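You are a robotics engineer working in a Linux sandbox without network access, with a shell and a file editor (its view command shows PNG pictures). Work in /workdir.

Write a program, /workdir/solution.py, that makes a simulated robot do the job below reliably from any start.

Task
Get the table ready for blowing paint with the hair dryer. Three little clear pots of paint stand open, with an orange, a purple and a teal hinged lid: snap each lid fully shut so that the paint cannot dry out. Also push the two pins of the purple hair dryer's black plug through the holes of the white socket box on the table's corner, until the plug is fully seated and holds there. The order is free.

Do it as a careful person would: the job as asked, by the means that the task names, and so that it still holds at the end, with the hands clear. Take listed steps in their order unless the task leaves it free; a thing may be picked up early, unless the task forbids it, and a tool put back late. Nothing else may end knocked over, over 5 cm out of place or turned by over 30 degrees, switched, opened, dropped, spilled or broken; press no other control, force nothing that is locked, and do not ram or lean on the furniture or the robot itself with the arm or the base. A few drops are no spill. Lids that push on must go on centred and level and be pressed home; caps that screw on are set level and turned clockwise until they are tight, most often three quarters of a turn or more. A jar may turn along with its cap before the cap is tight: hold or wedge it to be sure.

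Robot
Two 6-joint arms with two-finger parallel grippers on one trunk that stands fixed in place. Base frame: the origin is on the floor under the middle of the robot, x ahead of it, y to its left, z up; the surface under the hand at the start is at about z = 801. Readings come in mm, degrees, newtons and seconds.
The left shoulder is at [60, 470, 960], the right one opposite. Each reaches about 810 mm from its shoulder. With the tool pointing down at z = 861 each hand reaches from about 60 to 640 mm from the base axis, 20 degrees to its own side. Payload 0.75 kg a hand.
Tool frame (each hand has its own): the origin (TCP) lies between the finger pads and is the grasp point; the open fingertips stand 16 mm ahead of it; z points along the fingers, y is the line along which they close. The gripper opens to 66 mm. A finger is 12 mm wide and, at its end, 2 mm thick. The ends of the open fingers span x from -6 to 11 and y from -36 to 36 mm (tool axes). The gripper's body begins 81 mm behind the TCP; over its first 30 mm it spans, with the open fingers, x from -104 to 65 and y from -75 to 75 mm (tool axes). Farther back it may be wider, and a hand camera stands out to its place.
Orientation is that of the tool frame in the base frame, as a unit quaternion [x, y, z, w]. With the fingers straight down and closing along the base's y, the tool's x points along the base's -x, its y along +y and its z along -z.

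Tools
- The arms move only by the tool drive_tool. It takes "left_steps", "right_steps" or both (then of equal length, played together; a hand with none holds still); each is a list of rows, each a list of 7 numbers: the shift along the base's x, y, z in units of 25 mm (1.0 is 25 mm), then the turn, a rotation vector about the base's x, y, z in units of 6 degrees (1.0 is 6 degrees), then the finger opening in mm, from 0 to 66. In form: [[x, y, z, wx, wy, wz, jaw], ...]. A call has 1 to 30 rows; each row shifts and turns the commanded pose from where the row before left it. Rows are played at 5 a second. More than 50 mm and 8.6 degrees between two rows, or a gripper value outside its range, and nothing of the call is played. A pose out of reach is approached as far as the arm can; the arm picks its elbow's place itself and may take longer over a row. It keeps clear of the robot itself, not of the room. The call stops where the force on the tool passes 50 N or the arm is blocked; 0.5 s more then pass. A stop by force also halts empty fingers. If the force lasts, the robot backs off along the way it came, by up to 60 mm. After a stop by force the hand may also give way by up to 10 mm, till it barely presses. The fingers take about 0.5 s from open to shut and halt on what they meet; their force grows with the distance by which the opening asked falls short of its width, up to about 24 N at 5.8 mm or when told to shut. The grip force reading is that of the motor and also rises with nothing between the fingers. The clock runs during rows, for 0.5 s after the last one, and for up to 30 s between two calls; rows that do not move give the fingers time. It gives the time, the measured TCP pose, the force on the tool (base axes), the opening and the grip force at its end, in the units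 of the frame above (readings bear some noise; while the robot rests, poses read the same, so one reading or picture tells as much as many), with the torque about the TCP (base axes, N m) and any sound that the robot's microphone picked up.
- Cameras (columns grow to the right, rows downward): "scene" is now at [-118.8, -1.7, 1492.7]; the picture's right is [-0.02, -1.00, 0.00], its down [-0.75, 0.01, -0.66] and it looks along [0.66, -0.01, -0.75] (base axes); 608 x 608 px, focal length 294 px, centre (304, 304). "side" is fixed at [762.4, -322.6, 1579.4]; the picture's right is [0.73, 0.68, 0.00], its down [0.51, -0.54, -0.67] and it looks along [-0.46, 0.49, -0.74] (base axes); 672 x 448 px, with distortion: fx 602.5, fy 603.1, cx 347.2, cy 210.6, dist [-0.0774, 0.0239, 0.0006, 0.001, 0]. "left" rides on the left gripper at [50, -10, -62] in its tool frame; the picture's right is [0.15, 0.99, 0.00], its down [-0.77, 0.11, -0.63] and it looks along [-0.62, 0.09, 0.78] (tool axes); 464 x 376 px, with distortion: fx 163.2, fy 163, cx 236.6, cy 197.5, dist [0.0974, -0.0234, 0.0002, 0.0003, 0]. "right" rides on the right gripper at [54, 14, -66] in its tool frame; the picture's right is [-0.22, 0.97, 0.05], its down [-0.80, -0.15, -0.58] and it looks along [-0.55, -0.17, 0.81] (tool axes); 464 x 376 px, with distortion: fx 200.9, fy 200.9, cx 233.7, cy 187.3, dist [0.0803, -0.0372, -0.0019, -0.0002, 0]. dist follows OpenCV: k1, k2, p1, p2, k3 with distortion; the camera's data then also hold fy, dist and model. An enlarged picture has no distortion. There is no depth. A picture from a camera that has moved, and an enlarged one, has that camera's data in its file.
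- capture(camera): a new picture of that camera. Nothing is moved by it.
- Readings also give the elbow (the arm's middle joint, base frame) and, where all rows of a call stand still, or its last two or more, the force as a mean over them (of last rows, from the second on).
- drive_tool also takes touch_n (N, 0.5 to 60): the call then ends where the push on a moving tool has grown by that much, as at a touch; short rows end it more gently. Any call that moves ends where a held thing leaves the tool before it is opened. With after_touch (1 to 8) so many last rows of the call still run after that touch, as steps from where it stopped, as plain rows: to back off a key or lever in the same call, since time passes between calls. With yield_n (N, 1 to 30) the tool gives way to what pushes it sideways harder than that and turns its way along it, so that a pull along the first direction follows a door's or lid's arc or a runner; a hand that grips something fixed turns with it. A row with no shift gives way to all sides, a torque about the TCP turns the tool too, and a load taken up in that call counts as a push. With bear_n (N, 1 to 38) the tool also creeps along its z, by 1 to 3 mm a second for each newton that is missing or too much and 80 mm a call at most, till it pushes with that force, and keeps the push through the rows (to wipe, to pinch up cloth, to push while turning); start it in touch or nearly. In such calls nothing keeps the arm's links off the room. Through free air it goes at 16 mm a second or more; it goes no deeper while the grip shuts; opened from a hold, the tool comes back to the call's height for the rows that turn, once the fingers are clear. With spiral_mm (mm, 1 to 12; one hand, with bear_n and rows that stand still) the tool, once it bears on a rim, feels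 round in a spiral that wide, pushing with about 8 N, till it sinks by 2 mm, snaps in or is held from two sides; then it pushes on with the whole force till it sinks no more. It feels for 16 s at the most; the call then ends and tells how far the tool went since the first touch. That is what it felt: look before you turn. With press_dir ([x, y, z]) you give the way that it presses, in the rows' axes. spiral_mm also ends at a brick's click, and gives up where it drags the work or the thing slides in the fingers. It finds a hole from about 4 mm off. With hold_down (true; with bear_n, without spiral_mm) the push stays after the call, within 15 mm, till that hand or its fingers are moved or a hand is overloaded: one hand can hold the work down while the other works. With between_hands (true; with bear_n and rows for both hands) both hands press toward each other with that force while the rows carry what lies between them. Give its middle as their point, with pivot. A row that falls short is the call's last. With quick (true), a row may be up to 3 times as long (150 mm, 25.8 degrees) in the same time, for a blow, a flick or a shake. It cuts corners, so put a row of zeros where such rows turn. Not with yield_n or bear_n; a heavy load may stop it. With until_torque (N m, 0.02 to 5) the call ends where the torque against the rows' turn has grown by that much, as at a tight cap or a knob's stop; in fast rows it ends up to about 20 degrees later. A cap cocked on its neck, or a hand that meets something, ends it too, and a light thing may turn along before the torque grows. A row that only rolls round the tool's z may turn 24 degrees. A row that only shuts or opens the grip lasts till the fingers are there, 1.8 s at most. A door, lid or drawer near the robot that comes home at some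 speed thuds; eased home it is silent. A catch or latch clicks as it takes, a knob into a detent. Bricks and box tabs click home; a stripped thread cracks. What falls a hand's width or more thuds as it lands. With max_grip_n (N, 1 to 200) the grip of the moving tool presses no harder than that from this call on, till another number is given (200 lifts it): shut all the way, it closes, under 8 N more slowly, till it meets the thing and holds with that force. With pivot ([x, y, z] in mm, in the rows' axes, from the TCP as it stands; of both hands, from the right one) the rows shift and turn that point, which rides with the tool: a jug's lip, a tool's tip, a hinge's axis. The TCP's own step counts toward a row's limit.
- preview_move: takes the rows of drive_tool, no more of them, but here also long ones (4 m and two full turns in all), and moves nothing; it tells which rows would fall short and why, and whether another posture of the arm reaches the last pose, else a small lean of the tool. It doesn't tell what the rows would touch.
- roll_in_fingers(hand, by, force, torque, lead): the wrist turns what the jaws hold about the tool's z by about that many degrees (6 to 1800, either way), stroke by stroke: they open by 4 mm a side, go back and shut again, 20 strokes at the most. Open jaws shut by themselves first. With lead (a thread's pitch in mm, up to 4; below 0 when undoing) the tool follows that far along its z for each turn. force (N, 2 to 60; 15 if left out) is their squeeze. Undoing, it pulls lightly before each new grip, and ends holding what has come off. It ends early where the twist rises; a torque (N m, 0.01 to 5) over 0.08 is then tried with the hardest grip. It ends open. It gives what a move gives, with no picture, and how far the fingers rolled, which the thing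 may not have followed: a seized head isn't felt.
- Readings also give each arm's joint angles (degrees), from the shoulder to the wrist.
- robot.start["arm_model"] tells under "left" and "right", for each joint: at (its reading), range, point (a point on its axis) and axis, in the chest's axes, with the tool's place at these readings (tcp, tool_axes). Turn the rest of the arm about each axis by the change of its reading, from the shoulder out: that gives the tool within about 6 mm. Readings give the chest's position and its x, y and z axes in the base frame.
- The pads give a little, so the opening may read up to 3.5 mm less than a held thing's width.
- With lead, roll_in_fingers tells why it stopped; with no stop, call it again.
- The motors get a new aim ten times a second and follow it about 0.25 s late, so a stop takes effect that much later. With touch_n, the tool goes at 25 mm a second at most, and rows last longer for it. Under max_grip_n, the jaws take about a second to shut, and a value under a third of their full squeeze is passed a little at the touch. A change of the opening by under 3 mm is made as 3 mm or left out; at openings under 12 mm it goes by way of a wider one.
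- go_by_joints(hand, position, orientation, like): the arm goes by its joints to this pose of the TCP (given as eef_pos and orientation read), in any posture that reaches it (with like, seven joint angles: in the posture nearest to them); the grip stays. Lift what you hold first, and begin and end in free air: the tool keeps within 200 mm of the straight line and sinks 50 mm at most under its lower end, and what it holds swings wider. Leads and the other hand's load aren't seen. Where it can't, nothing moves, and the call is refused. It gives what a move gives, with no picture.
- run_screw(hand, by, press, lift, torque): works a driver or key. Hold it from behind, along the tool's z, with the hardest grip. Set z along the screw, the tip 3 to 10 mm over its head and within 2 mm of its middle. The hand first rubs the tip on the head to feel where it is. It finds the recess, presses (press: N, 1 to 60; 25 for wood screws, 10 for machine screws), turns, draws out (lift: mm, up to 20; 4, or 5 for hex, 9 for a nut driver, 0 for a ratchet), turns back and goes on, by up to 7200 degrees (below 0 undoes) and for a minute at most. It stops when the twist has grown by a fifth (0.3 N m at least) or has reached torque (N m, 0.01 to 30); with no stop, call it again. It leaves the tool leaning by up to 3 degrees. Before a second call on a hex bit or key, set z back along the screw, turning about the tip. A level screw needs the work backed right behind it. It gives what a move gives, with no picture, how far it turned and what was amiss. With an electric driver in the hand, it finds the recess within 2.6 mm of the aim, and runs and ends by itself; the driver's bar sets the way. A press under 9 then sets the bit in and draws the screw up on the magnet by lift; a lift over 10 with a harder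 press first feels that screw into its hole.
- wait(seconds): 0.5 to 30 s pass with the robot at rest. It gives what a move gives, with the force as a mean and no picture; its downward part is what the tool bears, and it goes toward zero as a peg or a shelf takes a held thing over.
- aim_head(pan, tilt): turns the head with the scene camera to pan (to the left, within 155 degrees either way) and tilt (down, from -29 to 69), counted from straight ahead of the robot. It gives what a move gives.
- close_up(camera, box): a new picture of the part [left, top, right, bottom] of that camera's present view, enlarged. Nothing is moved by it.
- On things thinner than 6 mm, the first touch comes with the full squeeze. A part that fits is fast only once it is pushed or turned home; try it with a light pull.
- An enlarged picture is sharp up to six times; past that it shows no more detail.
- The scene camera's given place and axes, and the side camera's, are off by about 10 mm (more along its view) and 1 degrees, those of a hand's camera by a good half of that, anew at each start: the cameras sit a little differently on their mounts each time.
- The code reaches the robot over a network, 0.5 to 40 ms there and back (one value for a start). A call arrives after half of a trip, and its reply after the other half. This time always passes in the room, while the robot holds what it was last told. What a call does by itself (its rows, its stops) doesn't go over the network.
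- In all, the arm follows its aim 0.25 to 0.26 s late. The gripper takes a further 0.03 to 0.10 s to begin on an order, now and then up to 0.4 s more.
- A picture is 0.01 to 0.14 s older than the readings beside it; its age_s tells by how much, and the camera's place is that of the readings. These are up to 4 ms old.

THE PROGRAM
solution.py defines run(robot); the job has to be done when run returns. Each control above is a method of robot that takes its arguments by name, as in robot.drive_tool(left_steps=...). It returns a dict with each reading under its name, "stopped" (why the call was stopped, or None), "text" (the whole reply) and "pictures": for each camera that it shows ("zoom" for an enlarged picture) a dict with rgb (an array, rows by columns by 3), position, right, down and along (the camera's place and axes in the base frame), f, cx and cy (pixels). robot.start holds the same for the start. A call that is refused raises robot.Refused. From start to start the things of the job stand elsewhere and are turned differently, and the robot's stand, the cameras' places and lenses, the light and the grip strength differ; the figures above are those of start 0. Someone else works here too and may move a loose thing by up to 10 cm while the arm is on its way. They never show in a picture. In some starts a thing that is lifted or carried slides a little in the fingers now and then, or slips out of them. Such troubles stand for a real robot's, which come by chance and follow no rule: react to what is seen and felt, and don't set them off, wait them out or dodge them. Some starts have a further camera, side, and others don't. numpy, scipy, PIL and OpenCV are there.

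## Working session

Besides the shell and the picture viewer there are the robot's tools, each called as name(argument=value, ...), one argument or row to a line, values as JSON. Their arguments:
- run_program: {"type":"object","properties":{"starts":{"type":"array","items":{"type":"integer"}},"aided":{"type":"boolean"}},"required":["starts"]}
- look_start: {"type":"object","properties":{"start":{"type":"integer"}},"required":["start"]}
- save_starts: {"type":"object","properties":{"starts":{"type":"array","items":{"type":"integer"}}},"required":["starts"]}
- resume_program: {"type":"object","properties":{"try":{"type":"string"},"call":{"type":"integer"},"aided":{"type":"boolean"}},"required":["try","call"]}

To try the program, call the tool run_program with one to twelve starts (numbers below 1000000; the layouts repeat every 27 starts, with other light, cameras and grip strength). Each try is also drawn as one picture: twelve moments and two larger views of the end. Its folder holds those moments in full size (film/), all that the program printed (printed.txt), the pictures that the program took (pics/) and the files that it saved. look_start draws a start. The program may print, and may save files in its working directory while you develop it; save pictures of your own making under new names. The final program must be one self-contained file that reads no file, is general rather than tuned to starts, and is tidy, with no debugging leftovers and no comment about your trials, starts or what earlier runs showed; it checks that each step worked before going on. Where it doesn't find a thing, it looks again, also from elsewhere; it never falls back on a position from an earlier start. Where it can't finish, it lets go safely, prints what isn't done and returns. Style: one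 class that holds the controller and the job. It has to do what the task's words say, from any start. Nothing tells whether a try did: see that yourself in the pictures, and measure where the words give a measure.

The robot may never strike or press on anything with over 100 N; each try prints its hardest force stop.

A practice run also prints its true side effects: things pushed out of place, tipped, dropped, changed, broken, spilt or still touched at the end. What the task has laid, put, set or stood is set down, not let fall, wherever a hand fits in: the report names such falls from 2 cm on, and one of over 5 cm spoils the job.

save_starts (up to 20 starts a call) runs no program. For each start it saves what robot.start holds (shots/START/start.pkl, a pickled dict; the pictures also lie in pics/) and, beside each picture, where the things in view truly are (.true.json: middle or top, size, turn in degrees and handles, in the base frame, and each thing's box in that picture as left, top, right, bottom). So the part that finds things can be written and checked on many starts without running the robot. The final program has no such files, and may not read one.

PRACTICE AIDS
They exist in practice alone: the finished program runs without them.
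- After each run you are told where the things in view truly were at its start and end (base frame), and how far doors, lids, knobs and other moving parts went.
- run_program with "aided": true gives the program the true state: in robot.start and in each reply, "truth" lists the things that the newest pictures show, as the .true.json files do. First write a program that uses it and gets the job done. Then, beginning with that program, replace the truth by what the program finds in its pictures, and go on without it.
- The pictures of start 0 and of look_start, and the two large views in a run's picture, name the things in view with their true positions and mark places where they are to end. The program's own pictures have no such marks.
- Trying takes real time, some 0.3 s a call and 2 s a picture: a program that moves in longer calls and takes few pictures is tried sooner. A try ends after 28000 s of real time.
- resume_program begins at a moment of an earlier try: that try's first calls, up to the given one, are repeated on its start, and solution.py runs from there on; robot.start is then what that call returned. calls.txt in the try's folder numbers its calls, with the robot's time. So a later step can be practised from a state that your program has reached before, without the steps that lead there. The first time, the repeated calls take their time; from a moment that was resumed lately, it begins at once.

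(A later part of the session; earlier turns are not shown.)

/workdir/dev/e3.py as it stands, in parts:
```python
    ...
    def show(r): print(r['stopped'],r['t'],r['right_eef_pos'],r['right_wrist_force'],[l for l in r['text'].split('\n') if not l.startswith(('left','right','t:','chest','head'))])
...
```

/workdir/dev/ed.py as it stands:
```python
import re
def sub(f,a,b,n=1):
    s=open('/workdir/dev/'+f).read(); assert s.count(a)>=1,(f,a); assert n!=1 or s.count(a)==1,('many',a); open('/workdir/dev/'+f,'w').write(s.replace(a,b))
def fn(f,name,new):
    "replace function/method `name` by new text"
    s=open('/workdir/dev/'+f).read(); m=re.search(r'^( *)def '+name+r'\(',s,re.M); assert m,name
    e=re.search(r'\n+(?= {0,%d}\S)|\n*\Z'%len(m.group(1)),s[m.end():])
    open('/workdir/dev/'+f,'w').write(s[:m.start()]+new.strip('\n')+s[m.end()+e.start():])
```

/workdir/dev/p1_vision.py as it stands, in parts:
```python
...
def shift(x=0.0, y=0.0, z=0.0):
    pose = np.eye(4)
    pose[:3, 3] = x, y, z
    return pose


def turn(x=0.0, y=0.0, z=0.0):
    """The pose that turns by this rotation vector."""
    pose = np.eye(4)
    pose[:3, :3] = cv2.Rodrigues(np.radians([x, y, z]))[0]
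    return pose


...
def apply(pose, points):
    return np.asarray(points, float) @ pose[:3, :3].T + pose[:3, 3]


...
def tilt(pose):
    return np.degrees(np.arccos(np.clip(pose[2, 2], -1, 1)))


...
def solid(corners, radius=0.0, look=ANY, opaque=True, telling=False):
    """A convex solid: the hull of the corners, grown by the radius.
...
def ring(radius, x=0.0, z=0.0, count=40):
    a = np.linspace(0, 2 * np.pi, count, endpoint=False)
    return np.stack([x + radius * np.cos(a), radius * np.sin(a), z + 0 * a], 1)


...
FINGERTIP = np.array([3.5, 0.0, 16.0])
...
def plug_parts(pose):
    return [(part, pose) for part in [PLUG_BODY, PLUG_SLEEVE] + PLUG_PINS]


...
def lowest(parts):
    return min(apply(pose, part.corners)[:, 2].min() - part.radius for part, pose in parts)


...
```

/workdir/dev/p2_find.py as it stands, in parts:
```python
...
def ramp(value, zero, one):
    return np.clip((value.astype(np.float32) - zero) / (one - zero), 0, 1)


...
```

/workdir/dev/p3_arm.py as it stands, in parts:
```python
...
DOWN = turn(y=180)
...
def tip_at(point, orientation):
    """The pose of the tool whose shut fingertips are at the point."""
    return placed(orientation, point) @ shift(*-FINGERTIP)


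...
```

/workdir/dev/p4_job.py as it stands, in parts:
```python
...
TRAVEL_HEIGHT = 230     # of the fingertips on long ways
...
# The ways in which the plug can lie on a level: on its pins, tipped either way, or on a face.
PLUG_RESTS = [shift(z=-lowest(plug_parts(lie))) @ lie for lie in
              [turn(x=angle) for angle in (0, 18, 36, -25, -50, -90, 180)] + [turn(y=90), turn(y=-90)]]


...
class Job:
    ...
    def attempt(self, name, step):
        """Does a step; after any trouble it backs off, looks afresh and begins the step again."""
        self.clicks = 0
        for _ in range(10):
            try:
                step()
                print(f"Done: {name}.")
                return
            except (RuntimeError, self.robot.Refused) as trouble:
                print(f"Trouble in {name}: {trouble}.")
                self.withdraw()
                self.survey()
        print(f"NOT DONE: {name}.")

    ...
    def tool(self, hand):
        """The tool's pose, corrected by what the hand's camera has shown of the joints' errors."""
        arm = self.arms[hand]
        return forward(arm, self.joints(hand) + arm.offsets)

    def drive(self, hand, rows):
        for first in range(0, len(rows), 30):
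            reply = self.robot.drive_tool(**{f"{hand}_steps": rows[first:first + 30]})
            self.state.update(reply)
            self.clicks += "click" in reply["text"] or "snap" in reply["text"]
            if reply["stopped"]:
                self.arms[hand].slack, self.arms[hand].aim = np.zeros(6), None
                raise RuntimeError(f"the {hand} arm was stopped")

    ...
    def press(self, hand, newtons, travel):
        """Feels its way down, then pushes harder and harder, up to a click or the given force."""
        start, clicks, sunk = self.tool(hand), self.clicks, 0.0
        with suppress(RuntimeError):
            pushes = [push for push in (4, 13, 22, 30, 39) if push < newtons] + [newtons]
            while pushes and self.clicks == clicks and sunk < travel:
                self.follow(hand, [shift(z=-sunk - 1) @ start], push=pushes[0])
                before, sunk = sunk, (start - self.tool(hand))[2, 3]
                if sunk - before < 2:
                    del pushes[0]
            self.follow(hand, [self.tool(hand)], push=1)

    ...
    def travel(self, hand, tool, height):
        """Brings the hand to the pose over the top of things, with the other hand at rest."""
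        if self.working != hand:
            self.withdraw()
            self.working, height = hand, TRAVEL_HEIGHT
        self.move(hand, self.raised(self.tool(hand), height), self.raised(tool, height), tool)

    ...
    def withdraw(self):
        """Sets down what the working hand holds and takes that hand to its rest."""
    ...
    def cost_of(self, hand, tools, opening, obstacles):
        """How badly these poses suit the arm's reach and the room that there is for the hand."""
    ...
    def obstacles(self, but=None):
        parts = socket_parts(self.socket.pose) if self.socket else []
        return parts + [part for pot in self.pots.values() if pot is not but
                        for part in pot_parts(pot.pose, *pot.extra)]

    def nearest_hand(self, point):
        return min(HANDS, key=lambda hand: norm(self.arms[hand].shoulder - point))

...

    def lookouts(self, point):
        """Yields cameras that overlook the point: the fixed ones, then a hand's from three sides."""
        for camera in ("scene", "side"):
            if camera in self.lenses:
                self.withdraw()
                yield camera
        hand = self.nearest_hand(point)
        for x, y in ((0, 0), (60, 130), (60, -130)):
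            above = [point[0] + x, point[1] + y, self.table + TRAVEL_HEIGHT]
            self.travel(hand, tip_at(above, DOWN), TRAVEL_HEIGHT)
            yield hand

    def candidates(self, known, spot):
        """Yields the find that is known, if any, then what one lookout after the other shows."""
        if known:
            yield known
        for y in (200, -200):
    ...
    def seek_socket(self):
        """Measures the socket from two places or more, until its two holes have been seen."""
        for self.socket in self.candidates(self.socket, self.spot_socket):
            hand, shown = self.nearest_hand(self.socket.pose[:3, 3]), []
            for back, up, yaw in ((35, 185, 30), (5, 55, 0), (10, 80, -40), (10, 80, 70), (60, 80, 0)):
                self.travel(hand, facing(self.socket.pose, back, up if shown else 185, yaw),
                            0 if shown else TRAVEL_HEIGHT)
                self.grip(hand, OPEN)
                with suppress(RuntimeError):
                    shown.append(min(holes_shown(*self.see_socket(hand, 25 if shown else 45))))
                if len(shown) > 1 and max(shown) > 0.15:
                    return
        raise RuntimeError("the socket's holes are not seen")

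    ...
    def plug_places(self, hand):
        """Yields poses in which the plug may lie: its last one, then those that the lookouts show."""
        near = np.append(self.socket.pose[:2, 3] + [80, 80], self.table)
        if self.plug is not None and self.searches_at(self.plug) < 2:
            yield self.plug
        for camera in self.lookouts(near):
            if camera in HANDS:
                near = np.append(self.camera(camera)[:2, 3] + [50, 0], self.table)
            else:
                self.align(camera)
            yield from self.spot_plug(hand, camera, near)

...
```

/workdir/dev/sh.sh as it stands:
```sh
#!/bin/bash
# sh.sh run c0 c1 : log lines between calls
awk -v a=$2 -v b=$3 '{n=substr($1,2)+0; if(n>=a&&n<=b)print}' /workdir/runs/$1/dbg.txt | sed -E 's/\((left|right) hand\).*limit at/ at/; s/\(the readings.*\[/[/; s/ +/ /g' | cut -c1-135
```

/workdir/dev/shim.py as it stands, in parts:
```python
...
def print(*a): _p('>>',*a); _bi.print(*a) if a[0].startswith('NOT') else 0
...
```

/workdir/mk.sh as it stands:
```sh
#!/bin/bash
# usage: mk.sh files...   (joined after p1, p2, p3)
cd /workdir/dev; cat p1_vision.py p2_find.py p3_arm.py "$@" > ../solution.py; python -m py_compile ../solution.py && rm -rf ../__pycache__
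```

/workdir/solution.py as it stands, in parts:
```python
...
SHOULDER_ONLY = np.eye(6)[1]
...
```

run_program(
  starts=[46,60,62,64,67,71],
  aided=true,
)

```text
start 46: the simulator could not run this start; take another

start 60: the program ran to its end; ended at 240 s after 158 calls; force stops 0; side effects: none; picture: runs/032_start60/film.png
truly, at the start (base frame, mm): orange pot lid middle [411.0, 127.0, 873.0], turned to 100.0 degrees (shut 0.0, open 130.0); purple pot lid middle [493.0, 235.0, 874.0], turned to 94.2 degrees (shut 0.0, open 130.0); teal pot lid middle [348.0, 297.0, 873.0], turned to 100.0 degrees (shut 0.0, open 130.0); hair dryer plug middle [425.0, -89.0, 826.0], turned -49.0 degrees; table socket middle [353.0, -169.0, 838.0], turned 93.0 degrees; bottle cap middle [341.0, 437.0, 953.0], turned 128.0 degrees; timer dial middle [356.0, 165.0, 852.0], turned to 0.0 degrees (shut 0.0, open 355.0); red paint bottle middle [341.0, 437.0, 881.0], turned 128.0 degrees; teal-lidded pot middle [373.0, 274.0, 824.0], turned 48.0 degrees; orange-lidded pot middle [444.0, 129.0, 824.0], turned 93.0 degrees; hair dryer middle [598.0, 73.0, 828.0], turned 101.0 degrees; kitchen timer middle [356.0, 165.0, 822.0], turned 68.0 degrees; hair dryer cord middle [557.0, -111.0, 809.0]; bottle cap middle [335.0, 574.0, 953.0], turned 85.0 degrees; hair dryer switch middle [626.0, 24.0, 853.0], slid to -0.0 (shut 0.0, open 16.0); purple-lidded pot middle [522.0, 240.0, 824.0], turned 100.0 degrees
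truly, at the end (base frame, mm): orange pot lid middle [444.0, 130.0, 846.0], turned to -0.0 degrees (shut 0.0, open 130.0); purple pot lid middle [523.0, 240.0, 846.0], turned to -0.0 degrees (shut 0.0, open 130.0); teal pot lid middle [373.0, 274.0, 846.0], turned to -0.0 degrees (shut 0.0, open 130.0); hair dryer plug middle [353.0, -169.0, 852.0], turned 93.0 degrees; table socket middle [353.0, -169.0, 838.0], turned 93.0 degrees; bottle cap middle [335.0, 574.0, 953.0], turned 85.0 degrees; bottle cap middle [341.0, 437.0, 953.0], turned 128.0 degrees; bottle cap middle [342.0, 661.0, 953.0], turned 77.0 degrees; yellow paint bottle middle [335.0, 574.0, 881.0], turned 85.0 degrees; red paint bottle middle [341.0, 437.0, 881.0], turned 128.0 degrees; blue paint bottle middle [342.0, 661.0, 881.0], turned 77.0 degrees; bottle cap middle [327.0, 763.0, 953.0], turned 104.0 degrees; green paint bottle middle [327.0, 763.0, 881.0], turned 104.0 degrees; teal-lidded pot middle [372.0, 275.0, 824.0], turned 48.0 degrees; bottle cap middle [378.0, 869.0, 953.0], turned 107.0 degrees; wet canvas middle [679.0, 581.0, 822.0], turned 101.0 degrees
truly, parts that move: orange pot lid turns from 0 (shut) to 130 (open) degrees: 100 at the start, -0 to 100 on the way, -0 at the end; purple pot lid turns from 0 (shut) to 130 (open) degrees: 94.2 at the start, -0 to 94.2 on the way, -0 at the end; teal pot lid turns from 0 (shut) to 130 (open) degrees: 100 at the start, -0 to 100 on the way, -0 at the end; timer dial turns from 0 (shut) to 355 (open) degrees: 0 at the start, 0 to 0 on the way, 0 at the end; hair dryer switch slides from 0 (shut) to 16 (open) mm: -0 at the start, -0 to -0 on the way, -0 at the end

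start 62: the program ran to its end; ended at 259 s after 190 calls; force stops 1, the hardest at 58 N; side effects: none; picture: runs/032_start62/film.png
truly, at the start (base frame, mm): orange pot lid middle [424.0, 85.0, 859.0], turned to 104.7 degrees (shut 0.0, open 130.0); purple pot lid middle [620.0, 146.0, 860.0], turned to 93.0 degrees (shut 0.0, open 130.0); teal pot lid middle [419.0, 170.0, 858.0], turned to 108.7 degrees (shut 0.0, open 130.0); hair dryer plug middle [457.0, -142.0, 812.0], turned 135.0 degrees; table socket middle [387.0, -284.0, 825.0], turned 88.0 degrees; bottle cap middle [419.0, 337.0, 939.0], turned 30.0 degrees; timer dial middle [416.0, 0.0, 838.0], turned to 0.0 degrees (shut 0.0, open 355.0); red paint bottle middle [419.0, 337.0, 867.0], turned 30.0 degrees; bottle cap middle [414.0, 420.0, 939.0], turned 128.0 degrees; kitchen timer middle [416.0, 0.0, 808.0], turned 75.0 degrees; teal-lidded pot middle [454.0, 181.0, 811.0], turned 108.0 degrees; orange-lidded pot middle [459.0, 78.0, 811.0], turned 79.0 degrees; yellow paint bottle middle [414.0, 420.0, 867.0], turned 128.0 degrees; pouring medium pump middle [597.0, 393.0, 990.0], slid to -0.0 (shut 0.0, open 18.0); hair dryer middle [651.0, -62.0, 814.0], turned 96.0 degrees; bottle cap middle [490.0, 519.0, 939.0], turned 80.0 degrees
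truly, at the end (base frame, mm): orange pot lid middle [459.0, 78.0, 833.0], turned to -0.0 degrees (shut 0.0, open 130.0); purple pot lid middle [635.0, 166.0, 833.0], turned to -0.0 degrees (shut 0.0, open 130.0); teal pot lid middle [451.0, 182.0, 833.0], turned to -0.0 degrees (shut 0.0, open 130.0); hair dryer plug middle [387.0, -284.0, 838.0], turned 88.0 degrees; table socket middle [387.0, -284.0, 825.0], turned 88.0 degrees; bottle cap middle [490.0, 519.0, 939.0], turned 80.0 degrees; bottle cap middle [414.0, 420.0, 939.0], turned 128.0 degrees; bottle cap middle [419.0, 337.0, 939.0], turned 30.0 degrees; pouring medium pump middle [597.0, 393.0, 990.0], slid to -0.0 (shut 0.0, open 18.0); blue paint bottle middle [490.0, 519.0, 867.0], turned 80.0 degrees; yellow paint bottle middle [414.0, 420.0, 867.0], turned 128.0 degrees; green paint bottle middle [414.0, 673.0, 867.0], turned 39.0 degrees; red paint bottle middle [419.0, 337.0, 867.0], turned 30.0 degrees; black paint bottle middle [489.0, 707.0, 867.0], turned 138.0 degrees; pouring medium bottle middle [615.0, 386.0, 878.0], turned -112.0 degrees; red-tipped stir stick middle [649.0, 738.0, 838.0], turned -34.0 degrees
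truly, parts that move: orange pot lid turns from 0 (shut) to 130 (open) degrees: 104.7 at the start, -0 to 104.7 on the way, -0 at the end; purple pot lid turns from 0 (shut) to 130 (open) degrees: 93 at the start, -0 to 93 on the way, -0 at the end; teal pot lid turns from 0 (shut) to 130 (open) degrees: 108.7 at the start, -0 to 108.7 on the way, -0 at the end; timer dial turns from 0 (shut) to 355 (open) degrees: 0 at the start, 0 to 0 on the way, 0 at the end; pouring medium pump slides from 0 (shut) to 18 (open) mm: -0 at the start, -0 to -0 on the way, -0 at the end; hair dryer switch slides from 0 (shut) to 16 (open) mm: -0 at the start, -0 to -0 on the way, -0 at the end

start 64: the program ran to its end; ended at 454 s after 270 calls; force stops 1, the hardest at 65 N; side effects: none; picture: runs/032_start64/film.png
truly, at the start (base frame, mm): orange pot lid middle [415.0, 257.0, 869.0], turned to 92.3 degrees (shut 0.0, open 130.0); purple pot lid middle [499.0, 323.0, 868.0], turned to 107.6 degrees (shut 0.0, open 130.0); teal pot lid middle [332.0, 325.0, 868.0], turned to 105.5 degrees (shut 0.0, open 130.0); hair dryer plug middle [314.0, 34.0, 821.0], turned 71.0 degrees; table socket middle [371.0, -153.0, 834.0], turned 96.0 degrees; bottle cap middle [346.0, 547.0, 948.0], turned 53.0 degrees; timer dial middle [366.0, 169.0, 847.0], turned to 0.0 degrees (shut 0.0, open 355.0); kitchen timer middle [366.0, 169.0, 817.0], turned 86.0 degrees; bottle cap middle [273.0, 628.0, 948.0], turned 128.0 degrees; red paint bottle middle [346.0, 547.0, 876.0], turned 53.0 degrees; teal-lidded pot middle [360.0, 304.0, 820.0], turned 53.0 degrees; bottle cap middle [342.0, 665.0, 948.0], turned 83.0 degrees; hair dryer middle [600.0, 105.0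, 823.0], turned 104.0 degrees; yellow paint bottle middle [273.0, 628.0, 876.0], turned 128.0 degrees; orange-lidded pot middle [435.0, 235.0, 820.0], turned 42.0 degrees; blue paint bottle middle [342.0, 665.0, 876.0], turned 83.0 degrees
truly, at the end (base frame, mm): orange pot lid middle [431.0, 237.0, 842.0], turned to -0.0 degrees (shut 0.0, open 130.0); purple pot lid middle [531.0, 331.0, 842.0], turned to -0.0 degrees (shut 0.0, open 130.0); teal pot lid middle [361.0, 308.0, 842.0], turned to -0.0 degrees (shut 0.0, open 130.0); hair dryer plug middle [371.0, -153.0, 847.0], turned 96.0 degrees; table socket middle [371.0, -153.0, 834.0], turned 96.0 degrees; bottle cap middle [346.0, 547.0, 948.0], turned 53.0 degrees; bottle cap middle [342.0, 665.0, 948.0], turned 83.0 degrees; bottle cap middle [273.0, 628.0, 948.0], turned 128.0 degrees; red paint bottle middle [346.0, 547.0, 876.0], turned 53.0 degrees; blue paint bottle middle [342.0, 665.0, 876.0], turned 83.0 degrees; yellow paint bottle middle [273.0, 628.0, 876.0], turned 128.0 degrees; bottle cap middle [282.0, 783.0, 948.0], turned 79.0 degrees; teal-lidded pot middle [360.0, 309.0, 820.0], turned 53.0 degrees; purple-lidded pot middle [530.0, 331.0, 820.0], turned 100.0 degrees; green paint bottle middle [282.0, 783.0, 876.0], turned 79.0 degrees; bottle cap middle [299.0, 867.0, 948.0], turned 121.0 degrees
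truly, parts that move: orange pot lid turns from 0 (shut) to 130 (open) degrees: 92.3 at the start, -0 to 92.3 on the way, -0 at the end; purple pot lid turns from 0 (shut) to 130 (open) degrees: 107.6 at the start, -0 to 107.6 on the way, -0 at the end; teal pot lid turns from 0 (shut) to 130 (open) degrees: 105.5 at the start, -0 to 105.5 on the way, -0 at the end; timer dial turns from 0 (shut) to 355 (open) degrees: 0 at the start, 0 to 0 on the way, 0 at the end; hair dryer switch slides from 0 (shut) to 16 (open) mm: -0 at the start, -0 to -0 on the way, -0 at the end

start 67: the program ran to its end; ended at 368 s after 242 calls; force stops 0; side effects: none; picture: runs/032_start67/film.png
truly, at the start (base frame, mm): orange pot lid middle [471.0, 121.0, 864.0], turned to 94.0 degrees (shut 0.0, open 130.0); purple pot lid middle [538.0, 152.0, 863.0], turned to 104.9 degrees (shut 0.0, open 130.0); teal pot lid middle [396.0, 172.0, 864.0], turned to 100.0 degrees (shut 0.0, open 130.0); hair dryer plug middle [380.0, -123.0, 816.0], turned 70.0 degrees; table socket middle [382.0, -236.0, 828.0], turned 92.0 degrees; bottle cap middle [407.0, 392.0, 943.0], turned 73.0 degrees; pouring medium pump middle [566.0, 358.0, 994.0], slid to -0.0 (shut 0.0, open 18.0); red paint bottle middle [407.0, 392.0, 871.0], turned 73.0 degrees; bottle cap middle [362.0, 542.0, 943.0], turned 99.0 degrees; timer dial middle [406.0, 72.0, 842.0], turned to 0.0 degrees (shut 0.0, open 355.0); kitchen timer middle [406.0, 72.0, 812.0], turned 97.0 degrees; pouring medium bottle middle [582.0, 369.0, 881.0], turned -56.0 degrees; yellow paint bottle middle [362.0, 542.0, 871.0], turned 99.0 degrees; teal-lidded pot middle [429.0, 179.0, 815.0], turned 103.0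 degrees; bottle cap middle [442.0, 606.0, 943.0], turned 44.0 degrees; hair dryer middle [632.0, 1.0, 818.0], turned 100.0 degrees
truly, at the end (base frame, mm): orange pot lid middle [501.0, 130.0, 836.0], turned to -0.0 degrees (shut 0.0, open 130.0); purple pot lid middle [565.0, 176.0, 836.0], turned to -0.0 degrees (shut 0.0, open 130.0); teal pot lid middle [428.0, 180.0, 836.0], turned to -0.0 degrees (shut 0.0, open 130.0); hair dryer plug middle [382.0, -236.0, 842.0], turned 92.0 degrees; table socket middle [382.0, -236.0, 828.0], turned 92.0 degrees; bottle cap middle [362.0, 542.0, 943.0], turned 99.0 degrees; bottle cap middle [442.0, 606.0, 943.0], turned 44.0 degrees; bottle cap middle [407.0, 392.0, 943.0], turned 73.0 degrees; pouring medium pump middle [566.0, 358.0, 994.0], slid to -0.0 (shut 0.0, open 18.0); bottle cap middle [385.0, 694.0, 943.0], turned 31.0 degrees; yellow paint bottle middle [362.0, 542.0, 871.0], turned 99.0 degrees; blue paint bottle middle [442.0, 606.0, 871.0], turned 44.0 degrees; red paint bottle middle [407.0, 392.0, 871.0], turned 73.0 degrees; bottle cap middle [398.0, 773.0, 943.0], turned 63.0 degrees; green paint bottle middle [385.0, 694.0, 871.0], turned 31.0 degrees; pouring medium bottle middle [582.0, 369.0, 881.0], turned -56.0 degrees
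truly, parts that move: orange pot lid turns from 0 (shut) to 130 (open) degrees: 94 at the start, -0 to 94 on the way, -0 at the end; purple pot lid turns from 0 (shut) to 130 (open) degrees: 104.9 at the start, -0 to 104.9 on the way, -0 at the end; teal pot lid turns from 0 (shut) to 130 (open) degrees: 100 at the start, -0 to 100 on the way, -0 at the end; pouring medium pump slides from 0 (shut) to 18 (open) mm: -0 at the start, -0 to -0 on the way, -0 at the end; timer dial turns from 0 (shut) to 355 (open) degrees: 0 at the start, 0 to 0 on the way, 0 at the end; hair dryer switch slides from 0 (shut) to 16 (open) mm: -0 at the start, -0 to -0 on the way, -0 at the end

start 71: the program ran to its end; ended at 283 s after 195 calls; force stops 0; side effects: none; picture: runs/032_start71/film.png
truly, at the start (base frame, mm): orange pot lid middle [485.0, 161.0, 877.0], turned to 100.0 degrees (shut 0.0, open 130.0); purple pot lid middle [529.0, 302.0, 877.0], turned to 100.0 degrees (shut 0.0, open 130.0); teal pot lid middle [373.0, 287.0, 875.0], turned to 110.2 degrees (shut 0.0, open 130.0); hair dryer plug middle [570.0, -134.0, 829.0], turned -53.0 degrees; table socket middle [386.0, -193.0, 842.0], turned 95.0 degrees; bottle cap middle [389.0, 475.0, 956.0], turned 63.0 degrees; bottle cap middle [357.0, 560.0, 956.0], turned 98.0 degrees; red paint bottle middle [389.0, 475.0, 884.0], turned 63.0 degrees; timer dial middle [411.0, 76.0, 855.0], turned to 0.0 degrees (shut 0.0, open 355.0); kitchen timer middle [411.0, 76.0, 825.0], turned 128.0 degrees; teal-lidded pot middle [405.0, 307.0, 828.0], turned 122.0 degrees; yellow paint bottle middle [357.0, 560.0, 884.0], turned 98.0 degrees; pouring medium pump middle [684.0, 400.0, 1007.0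], slid to -0.0 (shut 0.0, open 18.0); purple-lidded pot middle [560.0, 290.0, 828.0], turned 69.0 degrees; orange-lidded pot middle [504.0, 188.0, 828.0], turned 146.0 degrees; bottle cap middle [367.0, 680.0, 956.0], turned 101.0 degrees
truly, at the end (base frame, mm): orange pot lid middle [502.0, 189.0, 850.0], turned to -0.0 degrees (shut 0.0, open 130.0); purple pot lid middle [559.0, 290.0, 850.0], turned to -0.0 degrees (shut 0.0, open 130.0); teal pot lid middle [403.0, 309.0, 850.0], turned to -0.0 degrees (shut 0.0, open 130.0); hair dryer plug middle [386.0, -193.0, 855.0], turned 95.0 degrees; table socket middle [386.0, -193.0, 842.0], turned 95.0 degrees; bottle cap middle [389.0, 475.0, 956.0], turned 63.0 degrees; bottle cap middle [357.0, 560.0, 956.0], turned 98.0 degrees; bottle cap middle [367.0, 680.0, 956.0], turned 101.0 degrees; red paint bottle middle [389.0, 475.0, 884.0], turned 63.0 degrees; yellow paint bottle middle [357.0, 560.0, 884.0], turned 98.0 degrees; bottle cap middle [284.0, 720.0, 956.0], turned 38.0 degrees; pouring medium pump middle [684.0, 400.0, 1007.0], slid to -0.0 (shut 0.0, open 18.0); blue paint bottle middle [367.0, 680.0, 884.0], turned 101.0 degrees; green paint bottle middle [284.0, 720.0, 884.0], turned 38.0 degrees; teal-lidded pot middle [402.0, 308.0, 828.0], turned 124.0 degrees; bottle cap middle [344.0, 843.0, 956.0], turned 77.0 degrees
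truly, parts that move: orange pot lid turns from 0 (shut) to 130 (open) degrees: 100 at the start, -0 to 100 on the way, -0 at the end; purple pot lid turns from 0 (shut) to 130 (open) degrees: 100 at the start, -0 to 100 on the way, -0 at the end; teal pot lid turns from 0 (shut) to 130 (open) degrees: 110.2 at the start, -0 to 110.2 on the way, -0 at the end; timer dial turns from 0 (shut) to 355 (open) degrees: 0 at the start, 0 to 0 on the way, 0 at the end; pouring medium pump slides from 0 (shut) to 18 (open) mm: -0 at the start, -0 to -0 on the way, -0 at the end; hair dryer switch slides from 0 (shut) to 16 (open) mm: -0 at the start, -0 to -0 on the way, -0 at the end
```

```bash
cd /workdir && ./mk.sh p4_job.py && for s in 64 67; do echo "== $s"; grep -E '>>|!!|plug (right|left|scene)' runs/032_start$s/dbg.txt | grep -v 'plug scene 0\.[012]' | grep -v "None \['heard" | sed -E 's/ yaw.*ERR/ E/; s/ +/ /g; s/(E \[[^]]*\]).*/\1/; s/Trouble in //' | cut -c1-90 | head -42; done
```

```text
== 64
#12 >> STALE [-19.5 47. 0. ]
#35 !! drive_tool stopped in row 2 (left hand): the force on the tool passed its limit at 
#38 >> Done: shutting the teal lid.
#40 >> STALE [-34.8 -26.7 0. ]
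#62 >> Done: shutting the orange lid.
#62 >> STALE [86.2 33.4 0. ]
#100 >> Done: shutting the purple lid.
#111 plug scene 0.77 [311.3 32.8 831.7] E [-2.7 -1.2 1.2]
#111 >> STALE [-27.8 -83.8 0. ]
#114 plug right 0.49 [302.9 -85.1 848.6] E [ -11.1 -119.1 18.1]
#117 plug right 0.43 [295.4 -64.9 849.8] E [-18.6 -98.9 19.3]
#121 plug right 0.14 [441.9 -18.2 822.8] E [127.9 -52.2 -7.7]
#122 plug right 0.39 [ 388.7 -120. 836.8] E [ 74.7 -154. 6.3]
#123 plug right 0.34 [ 395.8 -177.2 841.6] E [ 81.8 -211.2 11.1]
#124 plug right 0.15 [440.9 -15.7 826.6] E [126.9 -49.7 -3.9]
#125 plug right 0.22 [548.9 -81. 855.9] E [ 234.9 -115. 25.4]
#126 plug right 0.27 [ 388.6 -145. 905.8] E [ 74.6 -179. 75.3]
#127 plug right 0.02 [383.5 -32.9 852.1] E [ 69.5 -66.9 21.6]
#128 plug right 0.28 [ 553.9 -197.5 843.7] E [ 239.9 -231.5 13.2]
#129 plug right 0.15 [508.7 -3.5 806.5] E [194.7 -37.5 -24. ]
#130 plug right 0.00 [ 233.3 -107.2 814.9] E [ -80.7 -141.2 -15.6]
#131 plug right 0.19 [ 403.9 -204.4 870.8] E [ 89.9 -238.4 40.3]
#132 plug right 0.13 [459.3 90.9 852.4] E [145.3 56.9 21.9]
#133 plug right 0.23 [551.6 -90.9 829.3] E [ 237.6 -124.9 -1.2]
#133 plug right 0.14 [437.3 -19.9 831.9] E [123.3 -53.9 1.4]
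#133 plug right 0.27 [ 386.7 -118.9 849.2] E [ 72.7 -152.9 18.7]
#133 plug right 0.00 [0. 0. 0.] E [-314. -34. -830.5]
#133 plug right 0.19 [443.8 -12.3 819.1] E [129.8 -46.3 -11.4]
#133 plug right 0.25 [548.5 -86.6 845. ] E [ 234.5 -120.6 14.5]
#133 plug right 0.25 [ 389.7 -155.8 885.1] E [ 75.7 -189.8 54.6]
#133 plug right 0.05 [387. -29.7 847.3] E [ 73. -63.7 16.8]
#133 plug right 0.20 [ 543.9 -128.4 828.6] E [ 229.9 -162.4 -1.9]
#133 plug right 0.16 [510.7 3.2 800.8] E [196.7 -30.8 -29.7]
#133 plug right 0.00 [ 233.1 -107.4 813.3] E [ -80.9 -141.4 -17.2]
#133 plug right 0.00 [0. 0. 0.] E [-314. -34. -830.5]
#133 plug right 0.16 [462.7 91.8 845.5] E [148.7 57.8 15. ]
#133 plug right 0.33 [571.7 -84. 821.6] E [ 257.7 -118. -8.9]
#136 plug right 0.39 [379.3 -89.6 846.4] E [ 65.3 -123.6 15.9]
#138 plug right 0.48 [ 421. -147. 869.4] E [ 107. -181. 38.9]
#140 plug right 0.49 [ 432.2 -180.3 894.1] E [ 118.2 -214.3 63.6]
#142 plug right 0.53 [ 432.9 -158.7 872.3] E [ 118.9 -192.7 41.8]
#144 plug right 0.44 [564.7 -92.2 835.9] E [ 250.7 -126.2 5.4]
== 67
#13 >> STALE [-64.2 26.9 0. ]
#45 >> Done: shutting the teal lid.
#48 >> STALE [-16.8 -80. 0. ]
#51 >> shutting the orange lid: the pot is not seen where it was.
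#93 >> Done: shutting the orange lid.
#93 >> STALE [-46.4 11.3 0. ]
#120 >> Done: shutting the purple lid.
#129 plug scene 0.74 [ 392.2 -120.4 818.7] E [12.2 2.6 -6.8]
#129 >> STALE [ 12.9 -94.6 0. ]
#132 plug right 0.44 [ 379.4 -175.6 875.9] E [ -0.6 -52.6 50.4]
#134 plug right 0.52 [ 433.9 -197.5 895.7] E [ 53.9 -74.5 70.2]
#139 plug right 0.16 [ 429.3 -114.4 819. ] E [49.3 8.6 -6.5]
#140 plug right 0.24 [ 409.8 -160.3 855.6] E [ 29.8 -37.3 30.1]
#141 plug right 0.19 [ 445.7 -254.3 841.3] E [ 65.7 -131.3 15.8]
#142 plug right 0.17 [437.7 -80.9 829.5] E [57.7 42.1 4. ]
#143 plug right 0.24 [ 572.2 -167.6 818.4] E [192.2 -44.6 -7.1]
#144 plug right 0.17 [ 401.3 -261.1 891.7] E [ 21.3 -138.1 66.2]
#145 plug right 0.12 [ 408.6 -117.9 854.9] E [28.6 5.1 29.4]
#146 plug right 0.38 [ 586.1 -275.9 836.2] E [ 206.1 -152.9 10.7]
#147 plug right 0.15 [502.6 -41.3 830.1] E [122.6 81.7 4.6]
#148 plug right 0.24 [ 572.5 -173.2 818.7] E [192.5 -50.2 -6.8]
#149 plug right 0.26 [ 488.5 -294.8 841.5] E [ 108.5 -171.8 16. ]
#150 plug right 0.00 [ 256.5 -177.1 814.9] E [-123.5 -54.1 -10.6]
#151 plug right 0.16 [478.5 -10.1 839.3] E [ 98.5 112.9 13.8]
#151 plug right 0.20 [470.5 -95. 824.2] E [90.5 28. -1.3]
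#151 plug right 0.33 [ 404.4 -161.6 856.4] E [ 24.4 -38.6 30.9]
#151 plug right 0.28 [ 480.2 -224.9 829.1] E [ 100.2 -101.9 3.6]
#151 plug right 0.23 [470.9 -51.5 796.2] E [ 90.9 71.5 -29.3]
#151 plug right 0.28 [ 557.3 -161.5 868.3] E [177.3 -38.5 42.8]
#151 plug right 0.32 [ 399.4 -277.4 886.1] E [ 19.4 -154.4 60.6]
#151 plug right 0.17 [ 409.1 -117.3 836.4] E [29.1 5.7 10.9]
#151 plug right 0.42 [ 571.2 -288. 840.1] E [ 191.2 -165. 14.6]
#151 plug right 0.22 [ 502.6 -111.4 825. ] E [122.6 11.6 -0.5]
#151 plug right 0.31 [ 587. -164.6 828.1] E [207. -41.6 2.6]
#151 plug right 0.37 [ 424.8 -310.1 817.6] E [ 44.8 -187.1 -7.9]
#151 plug right 0.00 [ 256.3 -177.2 813.3] E [-123.7 -54.2 -12.2]
#151 plug right 0.18 [479.7 -10.5 837.1] E [ 99.7 112.5 11.6]
#156 plug right 0.40 [ 574.9 -286.1 823.5] E [ 194.9 -163.1 -2. ]
#158 plug right 0.64 [ 616.7 -252.1 867.8] E [ 236.7 -129.1 42.3]
#160 plug right 0.48 [ 601.3 -236.6 912.7] E [ 221.3 -113.6 87.2]
#160 >> seating the plug: the plug is not seen where it was.
#170 plug right 0.46 [ 660.4 -265. 872.2] E [ 280.4 -142. 46.7]
```

```bash
cd /workdir && dev/sh.sh 032_start64 28 36 | cut -c1-100; cd dev && python - <<'E'
from ed import *
fn('p4_job.py','lookouts','''
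    def lookouts(self, point):
        """Yields cameras that overlook the point: the fixed ones, then a hand's from three sides.

        The head camera comes twice, since a thing may have been moved while the hand went there.
        """
        for camera in ("scene", "side", "scene"):
            if camera in self.lenses:
                self.withdraw()
                yield camera
        hand = self.nearest_hand(point)
        for x, y in ((-110, 0), (0, 100), (0, -100)):
            above = [point[0] + x, point[1] + y, self.table + TRAVEL_HEIGHT]
            self.travel(hand, tip_at(above, DOWN), TRAVEL_HEIGHT)
            yield hand
''')
sub('p4_job.py','[:2, 3] + [50, 0], self.table','[:2, 3] + [100, 0], self.table')
E
cd ..; awk 'length>100{print FILENAME": "FNR": "length}' dev/p[1-4]*.py | wc -l;  awk 'length>100{print FILENAME":"FNR": "$0}' dev/p[1-4]*.py | cut -c5-
```

```text
#29 press_lid push 0.0 miss [ 1.7 -0.6 3. ] F [ 1.4 -1.8 13.5] lean 13 
#30 press push 4 miss [-0. 0. 1.] F [-4.1 1.4 8.9] lean 13 
#31 press push 13 miss [-1. 0.9 -0.2] F [ 4.9 -2.5 20.8] lean 12 
#32 press push 22 miss [-1.1 0.9 0.9] F [ 5.9 -3.4 28.8] lean 12 
#33 press push 30 miss [-1.2 0.9 0.7] F [ 9.6 -7.7 38. ] lean 12 
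#34 press push 39 miss [-1.8 1.1 0.8] F [12.2 -7.1 45. ] lean 12 
#35 !! drive_tool stopped in row 2 at 65 N ['heard: click']
19
p1_vision.py:116: PLUG_SLEEVE = solid(apply(shift(z=2.4) @ turn(x=90), [ring(5.5, z=z, count=16) for z in (20, 34.5)]))
p1_vision.py:454:     return max(fits, key=lambda found: found.score, default=SimpleNamespace(score=0.0, pose=np.eye(4)))
p2_find.py:15:     """For each pixel, how surely it has a colour within these hues, which glare may have bleached."""
p2_find.py:21:             * ramp(saturation / palest + 0.8 * glare, 0.55, 1) * ramp(saturation * value, 0.02, 0.045))
p2_find.py:26:     return ramp(saturation, 0.3, 0.2) * ramp(value / np.percentile(value, 99.5), dimmest - 0.25, dimmest)
p2_find.py:30:     """For each pixel, how surely it lies on a smooth surface that has no colour and is not white."""
p4_job.py:16:               [turn(x=angle) for angle in (0, 18, 36, -25, -50, -90, 180)] + [turn(y=90), turn(y=-90)]]
p4_job.py:113:                 arm.slack = SHOULDER_ONLY if push else (arm.slack + 20 * (onward - joints)).clip(-1, 1)
p4_job.py:222:         pixel = cv2.projectPoints((local / local[2]).clip(-1.4, 1.4)[None], np.zeros(3), np.zeros(3),
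p4_job.py:256:         """Takes over a hand camera's fit of a level thing whose origin is so high above the table."""
p4_job.py:280:         """Examines the patches of a fitting size within the arms' reach and returns the best find."""
p4_job.py:379:         """Looks down on one likely place after the other; returns the hand that has seen the pot."""
p4_job.py:393:             return self.cost_of(hand, tools, 0, self.obstacles(but=pot)) + (yaw ** 2 + askew ** 2) / 100
p4_job.py:446:             plug = self.socket.pose @ self.seat if self.held is None else self.tool(hand) @ self.held
p4_job.py:458:             for back, up, yaw in ((35, 185, 30), (5, 55, 0), (10, 80, -40), (10, 80, 70), (60, 80, 0)):
p4_job.py:503:         """The plug's pose, moved along the line of sight till it rests on the socket or the table."""
p4_job.py:512:         """Yields poses in which the plug may lie: its last one, then those that the lookouts show."""
p4_job.py:573:                 plans.append((cost + pick + place + cord - tilt(plug @ grasp) / 2, grasp, opening, seat))
p4_job.py:599:                 self.travel(hand, shift(z=5) @ tool, apply(self.tool(hand), FINGERTIP)[2] - self.table + 10)
```

```bash
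cd /workdir/dev && grep -c '"scene", "side", "scene"' p4_job.py && python - <<'E'
from ed import *
f='p1_vision.py'
sub(f,'''PLUG_SLEEVE = solid(apply(shift(z=2.4) @ turn(x=90), [ring(5.5, z=z, count=16) for z in (20, 34.5)]))''','''PLUG_SLEEVE = solid(apply(shift(z=2.4) @ turn(x=90),
                          [ring(5.5, z=z, count=16) for z in (20, 34.5)]))''')
sub(f,'''    return max(fits, key=lambda found: found.score, default=SimpleNamespace(score=0.0, pose=np.eye(4)))''','''    nothing = SimpleNamespace(score=0.0, pose=np.eye(4))
    return max(fits, key=lambda found: found.score, default=nothing)''')
f='p2_find.py'
sub(f,'how surely it has a colour within these hues, which glare may have bleached','how surely it has one of these hues, which glare may have bleached')
sub(f,'''0.55, 1) * ramp(saturation * value, 0.02, 0.045))''','''0.55, 1)
            * ramp(saturation * value, 0.02, 0.045))''')
sub(f,'''    return ramp(saturation, 0.3, 0.2) * ramp(value / np.percentile(value, 99.5), dimmest - 0.25, dimmest)''','''    brightness = value / np.percentile(value, 99.5)
    return ramp(saturation, 0.3, 0.2) * ramp(brightness, dimmest - 0.25, dimmest)''')
sub(f,'how surely it lies on a smooth surface that has no colour and is not white','how surely it lies on a smooth, colourless surface that is not white')
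f='p4_job.py'
sub(f,'''PLUG_RESTS = [shift(z=-lowest(plug_parts(lie))) @ lie for lie in
              [turn(x=angle) for angle in (0, 18, 36, -25, -50, -90, 180)] + [turn(y=90), turn(y=-90)]]''','''PLUG_RESTS = [shift(z=-lowest(plug_parts(lie))) @ lie
              for lie in (*(turn(x=angle) for angle in (0, 18, 36, -25, -50, -90, 180)),
                          turn(y=90), turn(y=-90))]''')
sub(f,'''                arm.slack = SHOULDER_ONLY if push else (arm.slack + 20 * (onward - joints)).clip(-1, 1)''','''                taken_up = (arm.slack + 20 * (onward - joints)).clip(-1, 1)
                arm.slack = SHOULDER_ONLY if push else taken_up''')
sub(f,'''        pixel = cv2.projectPoints((local / local[2]).clip(-1.4, 1.4)[None], np.zeros(3), np.zeros(3),
                                  matrix, np.array(lens.get("dist", [0.0] * 5)))[0].ravel()''','''        ray = (local / local[2]).clip(-1.4, 1.4)
        pixel = cv2.projectPoints(ray[None], np.zeros(3), np.zeros(3), matrix,
                                  np.array(lens.get("dist", [0.0] * 5)))[0].ravel()''')
sub(f,"Takes over a hand camera's fit of a level thing whose origin is so high above the table.","Adopts a hand camera's fit of a level thing whose origin is so high above the table.")
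sub(f,"Examines the patches of a fitting size within the arms' reach and returns the best find.","Examines the patches of a fitting size within reach and returns the best find.")
sub(f,"Looks down on one likely place after the other; returns the hand that has seen the pot.","Looks down on one likely place after the other; returns the hand that sees the pot.")
sub(f,'''            return self.cost_of(hand, tools, 0, self.obstacles(but=pot)) + (yaw ** 2 + askew ** 2) / 100''','''            turning = (yaw ** 2 + askew ** 2) / 100
            return self.cost_of(hand, tools, 0, self.obstacles(but=pot)) + turning''')
sub(f,'''            plug = self.socket.pose @ self.seat if self.held is None else self.tool(hand) @ self.held''','''            plug = (self.socket.pose @ self.seat if self.held is None
                    else self.tool(hand) @ self.held)''')
sub(f,'''        for self.socket in self.candidates(self.socket, self.spot_socket):''','''        places = (35, 185, 30), (5, 55, 0), (10, 80, -40), (10, 80, 70), (60, 80, 0)
        for self.socket in self.candidates(self.socket, self.spot_socket):''')
sub(f,'''in ((35, 185, 30), (5, 55, 0), (10, 80, -40), (10, 80, 70), (60, 80, 0)):''','''in places:''')
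sub(f,"The plug's pose, moved along the line of sight till it rests on the socket or the table.","The plug's pose, moved along the line of sight onto the socket or the table.")
sub(f,"Yields poses in which the plug may lie: its last one, then those that the lookouts show.","Yields poses in which the plug may lie: its last one, then what the lookouts show.")
sub(f,'''                plans.append((cost + pick + place + cord - tilt(plug @ grasp) / 2, grasp, opening, seat))''','''                total = cost + pick + place + cord - tilt(plug @ grasp) / 2
                plans.append((total, grasp, opening, seat))''')
sub(f,'''            with suppress(RuntimeError):
                self.travel(hand, shift(z=5) @ tool, apply(self.tool(hand), FINGERTIP)[2] - self.table + 10)''','''            height = apply(self.tool(hand), FINGERTIP)[2] - self.table
            with suppress(RuntimeError):
                self.travel(hand, shift(z=5) @ tool, height + 10)''')
E
cd .. && ./mk.sh p4_job.py && awk 'length>100' solution.py | wc -l && python - <<'E'
import ast,collections,builtins,importlib.util
src=open('/workdir/solution.py').read(); t=ast.parse(src)
loads=collections.Counter(n.id for n in ast.walk(t) if isinstance(n,ast.Name) and isinstance(n.ctx,ast.Load))
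attrs=collections.Counter(n.attr for n in ast.walk(t) if isinstance(n,ast.Attribute) and isinstance(n.ctx,ast.Load))
top=set()
for n in t.body:
    if isinstance(n,(ast.FunctionDef,ast.ClassDef)): top.add(n.name)
    elif isinstance(n,(ast.Import,ast.ImportFrom)): top|={a.asname or a.name for a in n.names}
    elif isinstance(n,ast.Assign): top|={x.id for g in n.targets for x in ast.walk(g) if isinstance(x,ast.Name)}
print('unused top',[n for n in top if not loads[n]])
C=[n for n in t.body if isinstance(n,ast.ClassDef)]; print('classes',len(C),'unused methods',[m.name for m in C[0].body if isinstance(m,ast.FunctionDef) and not attrs[m.name]])
for f in [n for n in t.body+C[0].body if isinstance(n,ast.FunctionDef)]:
    st={n.id for n in ast.walk(f) if isinstance(n,ast.Name) and isinstance(n.ctx,ast.Store)}|{a.arg for a in ast.walk(f) if isinstance(a,ast.arg)}|{n.name for n in ast.walk(f) if isinstance(n,(ast.FunctionDef,ast.ExceptHandler)) and n is not f}
    ld={n.id for n in ast.walk(f) if isinstance(n,ast.Name) and isinstance(n.ctx,ast.Load)}
    if st-ld-{'_'}: print(f.name,'unused',st-ld-{'_'})
    if ld-st-top-set(dir(builtins)): print(f.name,'undefined',ld-st-top-set(dir(builtins)))
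E
grep -nE 'truth|open\(|pickle|imwrite|start [0-9]' solution.py; wc -l solution.py
```

```text
1
0
unused top ['run']
classes 1 unused methods ['__init__']
1415 solution.py
```

```bash
cd /workdir/dev && python - <<'E'
from ed import *
sub('p4_job.py','raise RuntimeError(f"the {hand} arm was stopped")','raise RuntimeError(reply["stopped"])')
E
cd .. && ./mk.sh p4_job.py && cp solution.py dev/old/solution_033.py && md5sum solution.py
```

```text
b0b5b6f63a80d2ea42491fae4cdf7873  solution.py
```

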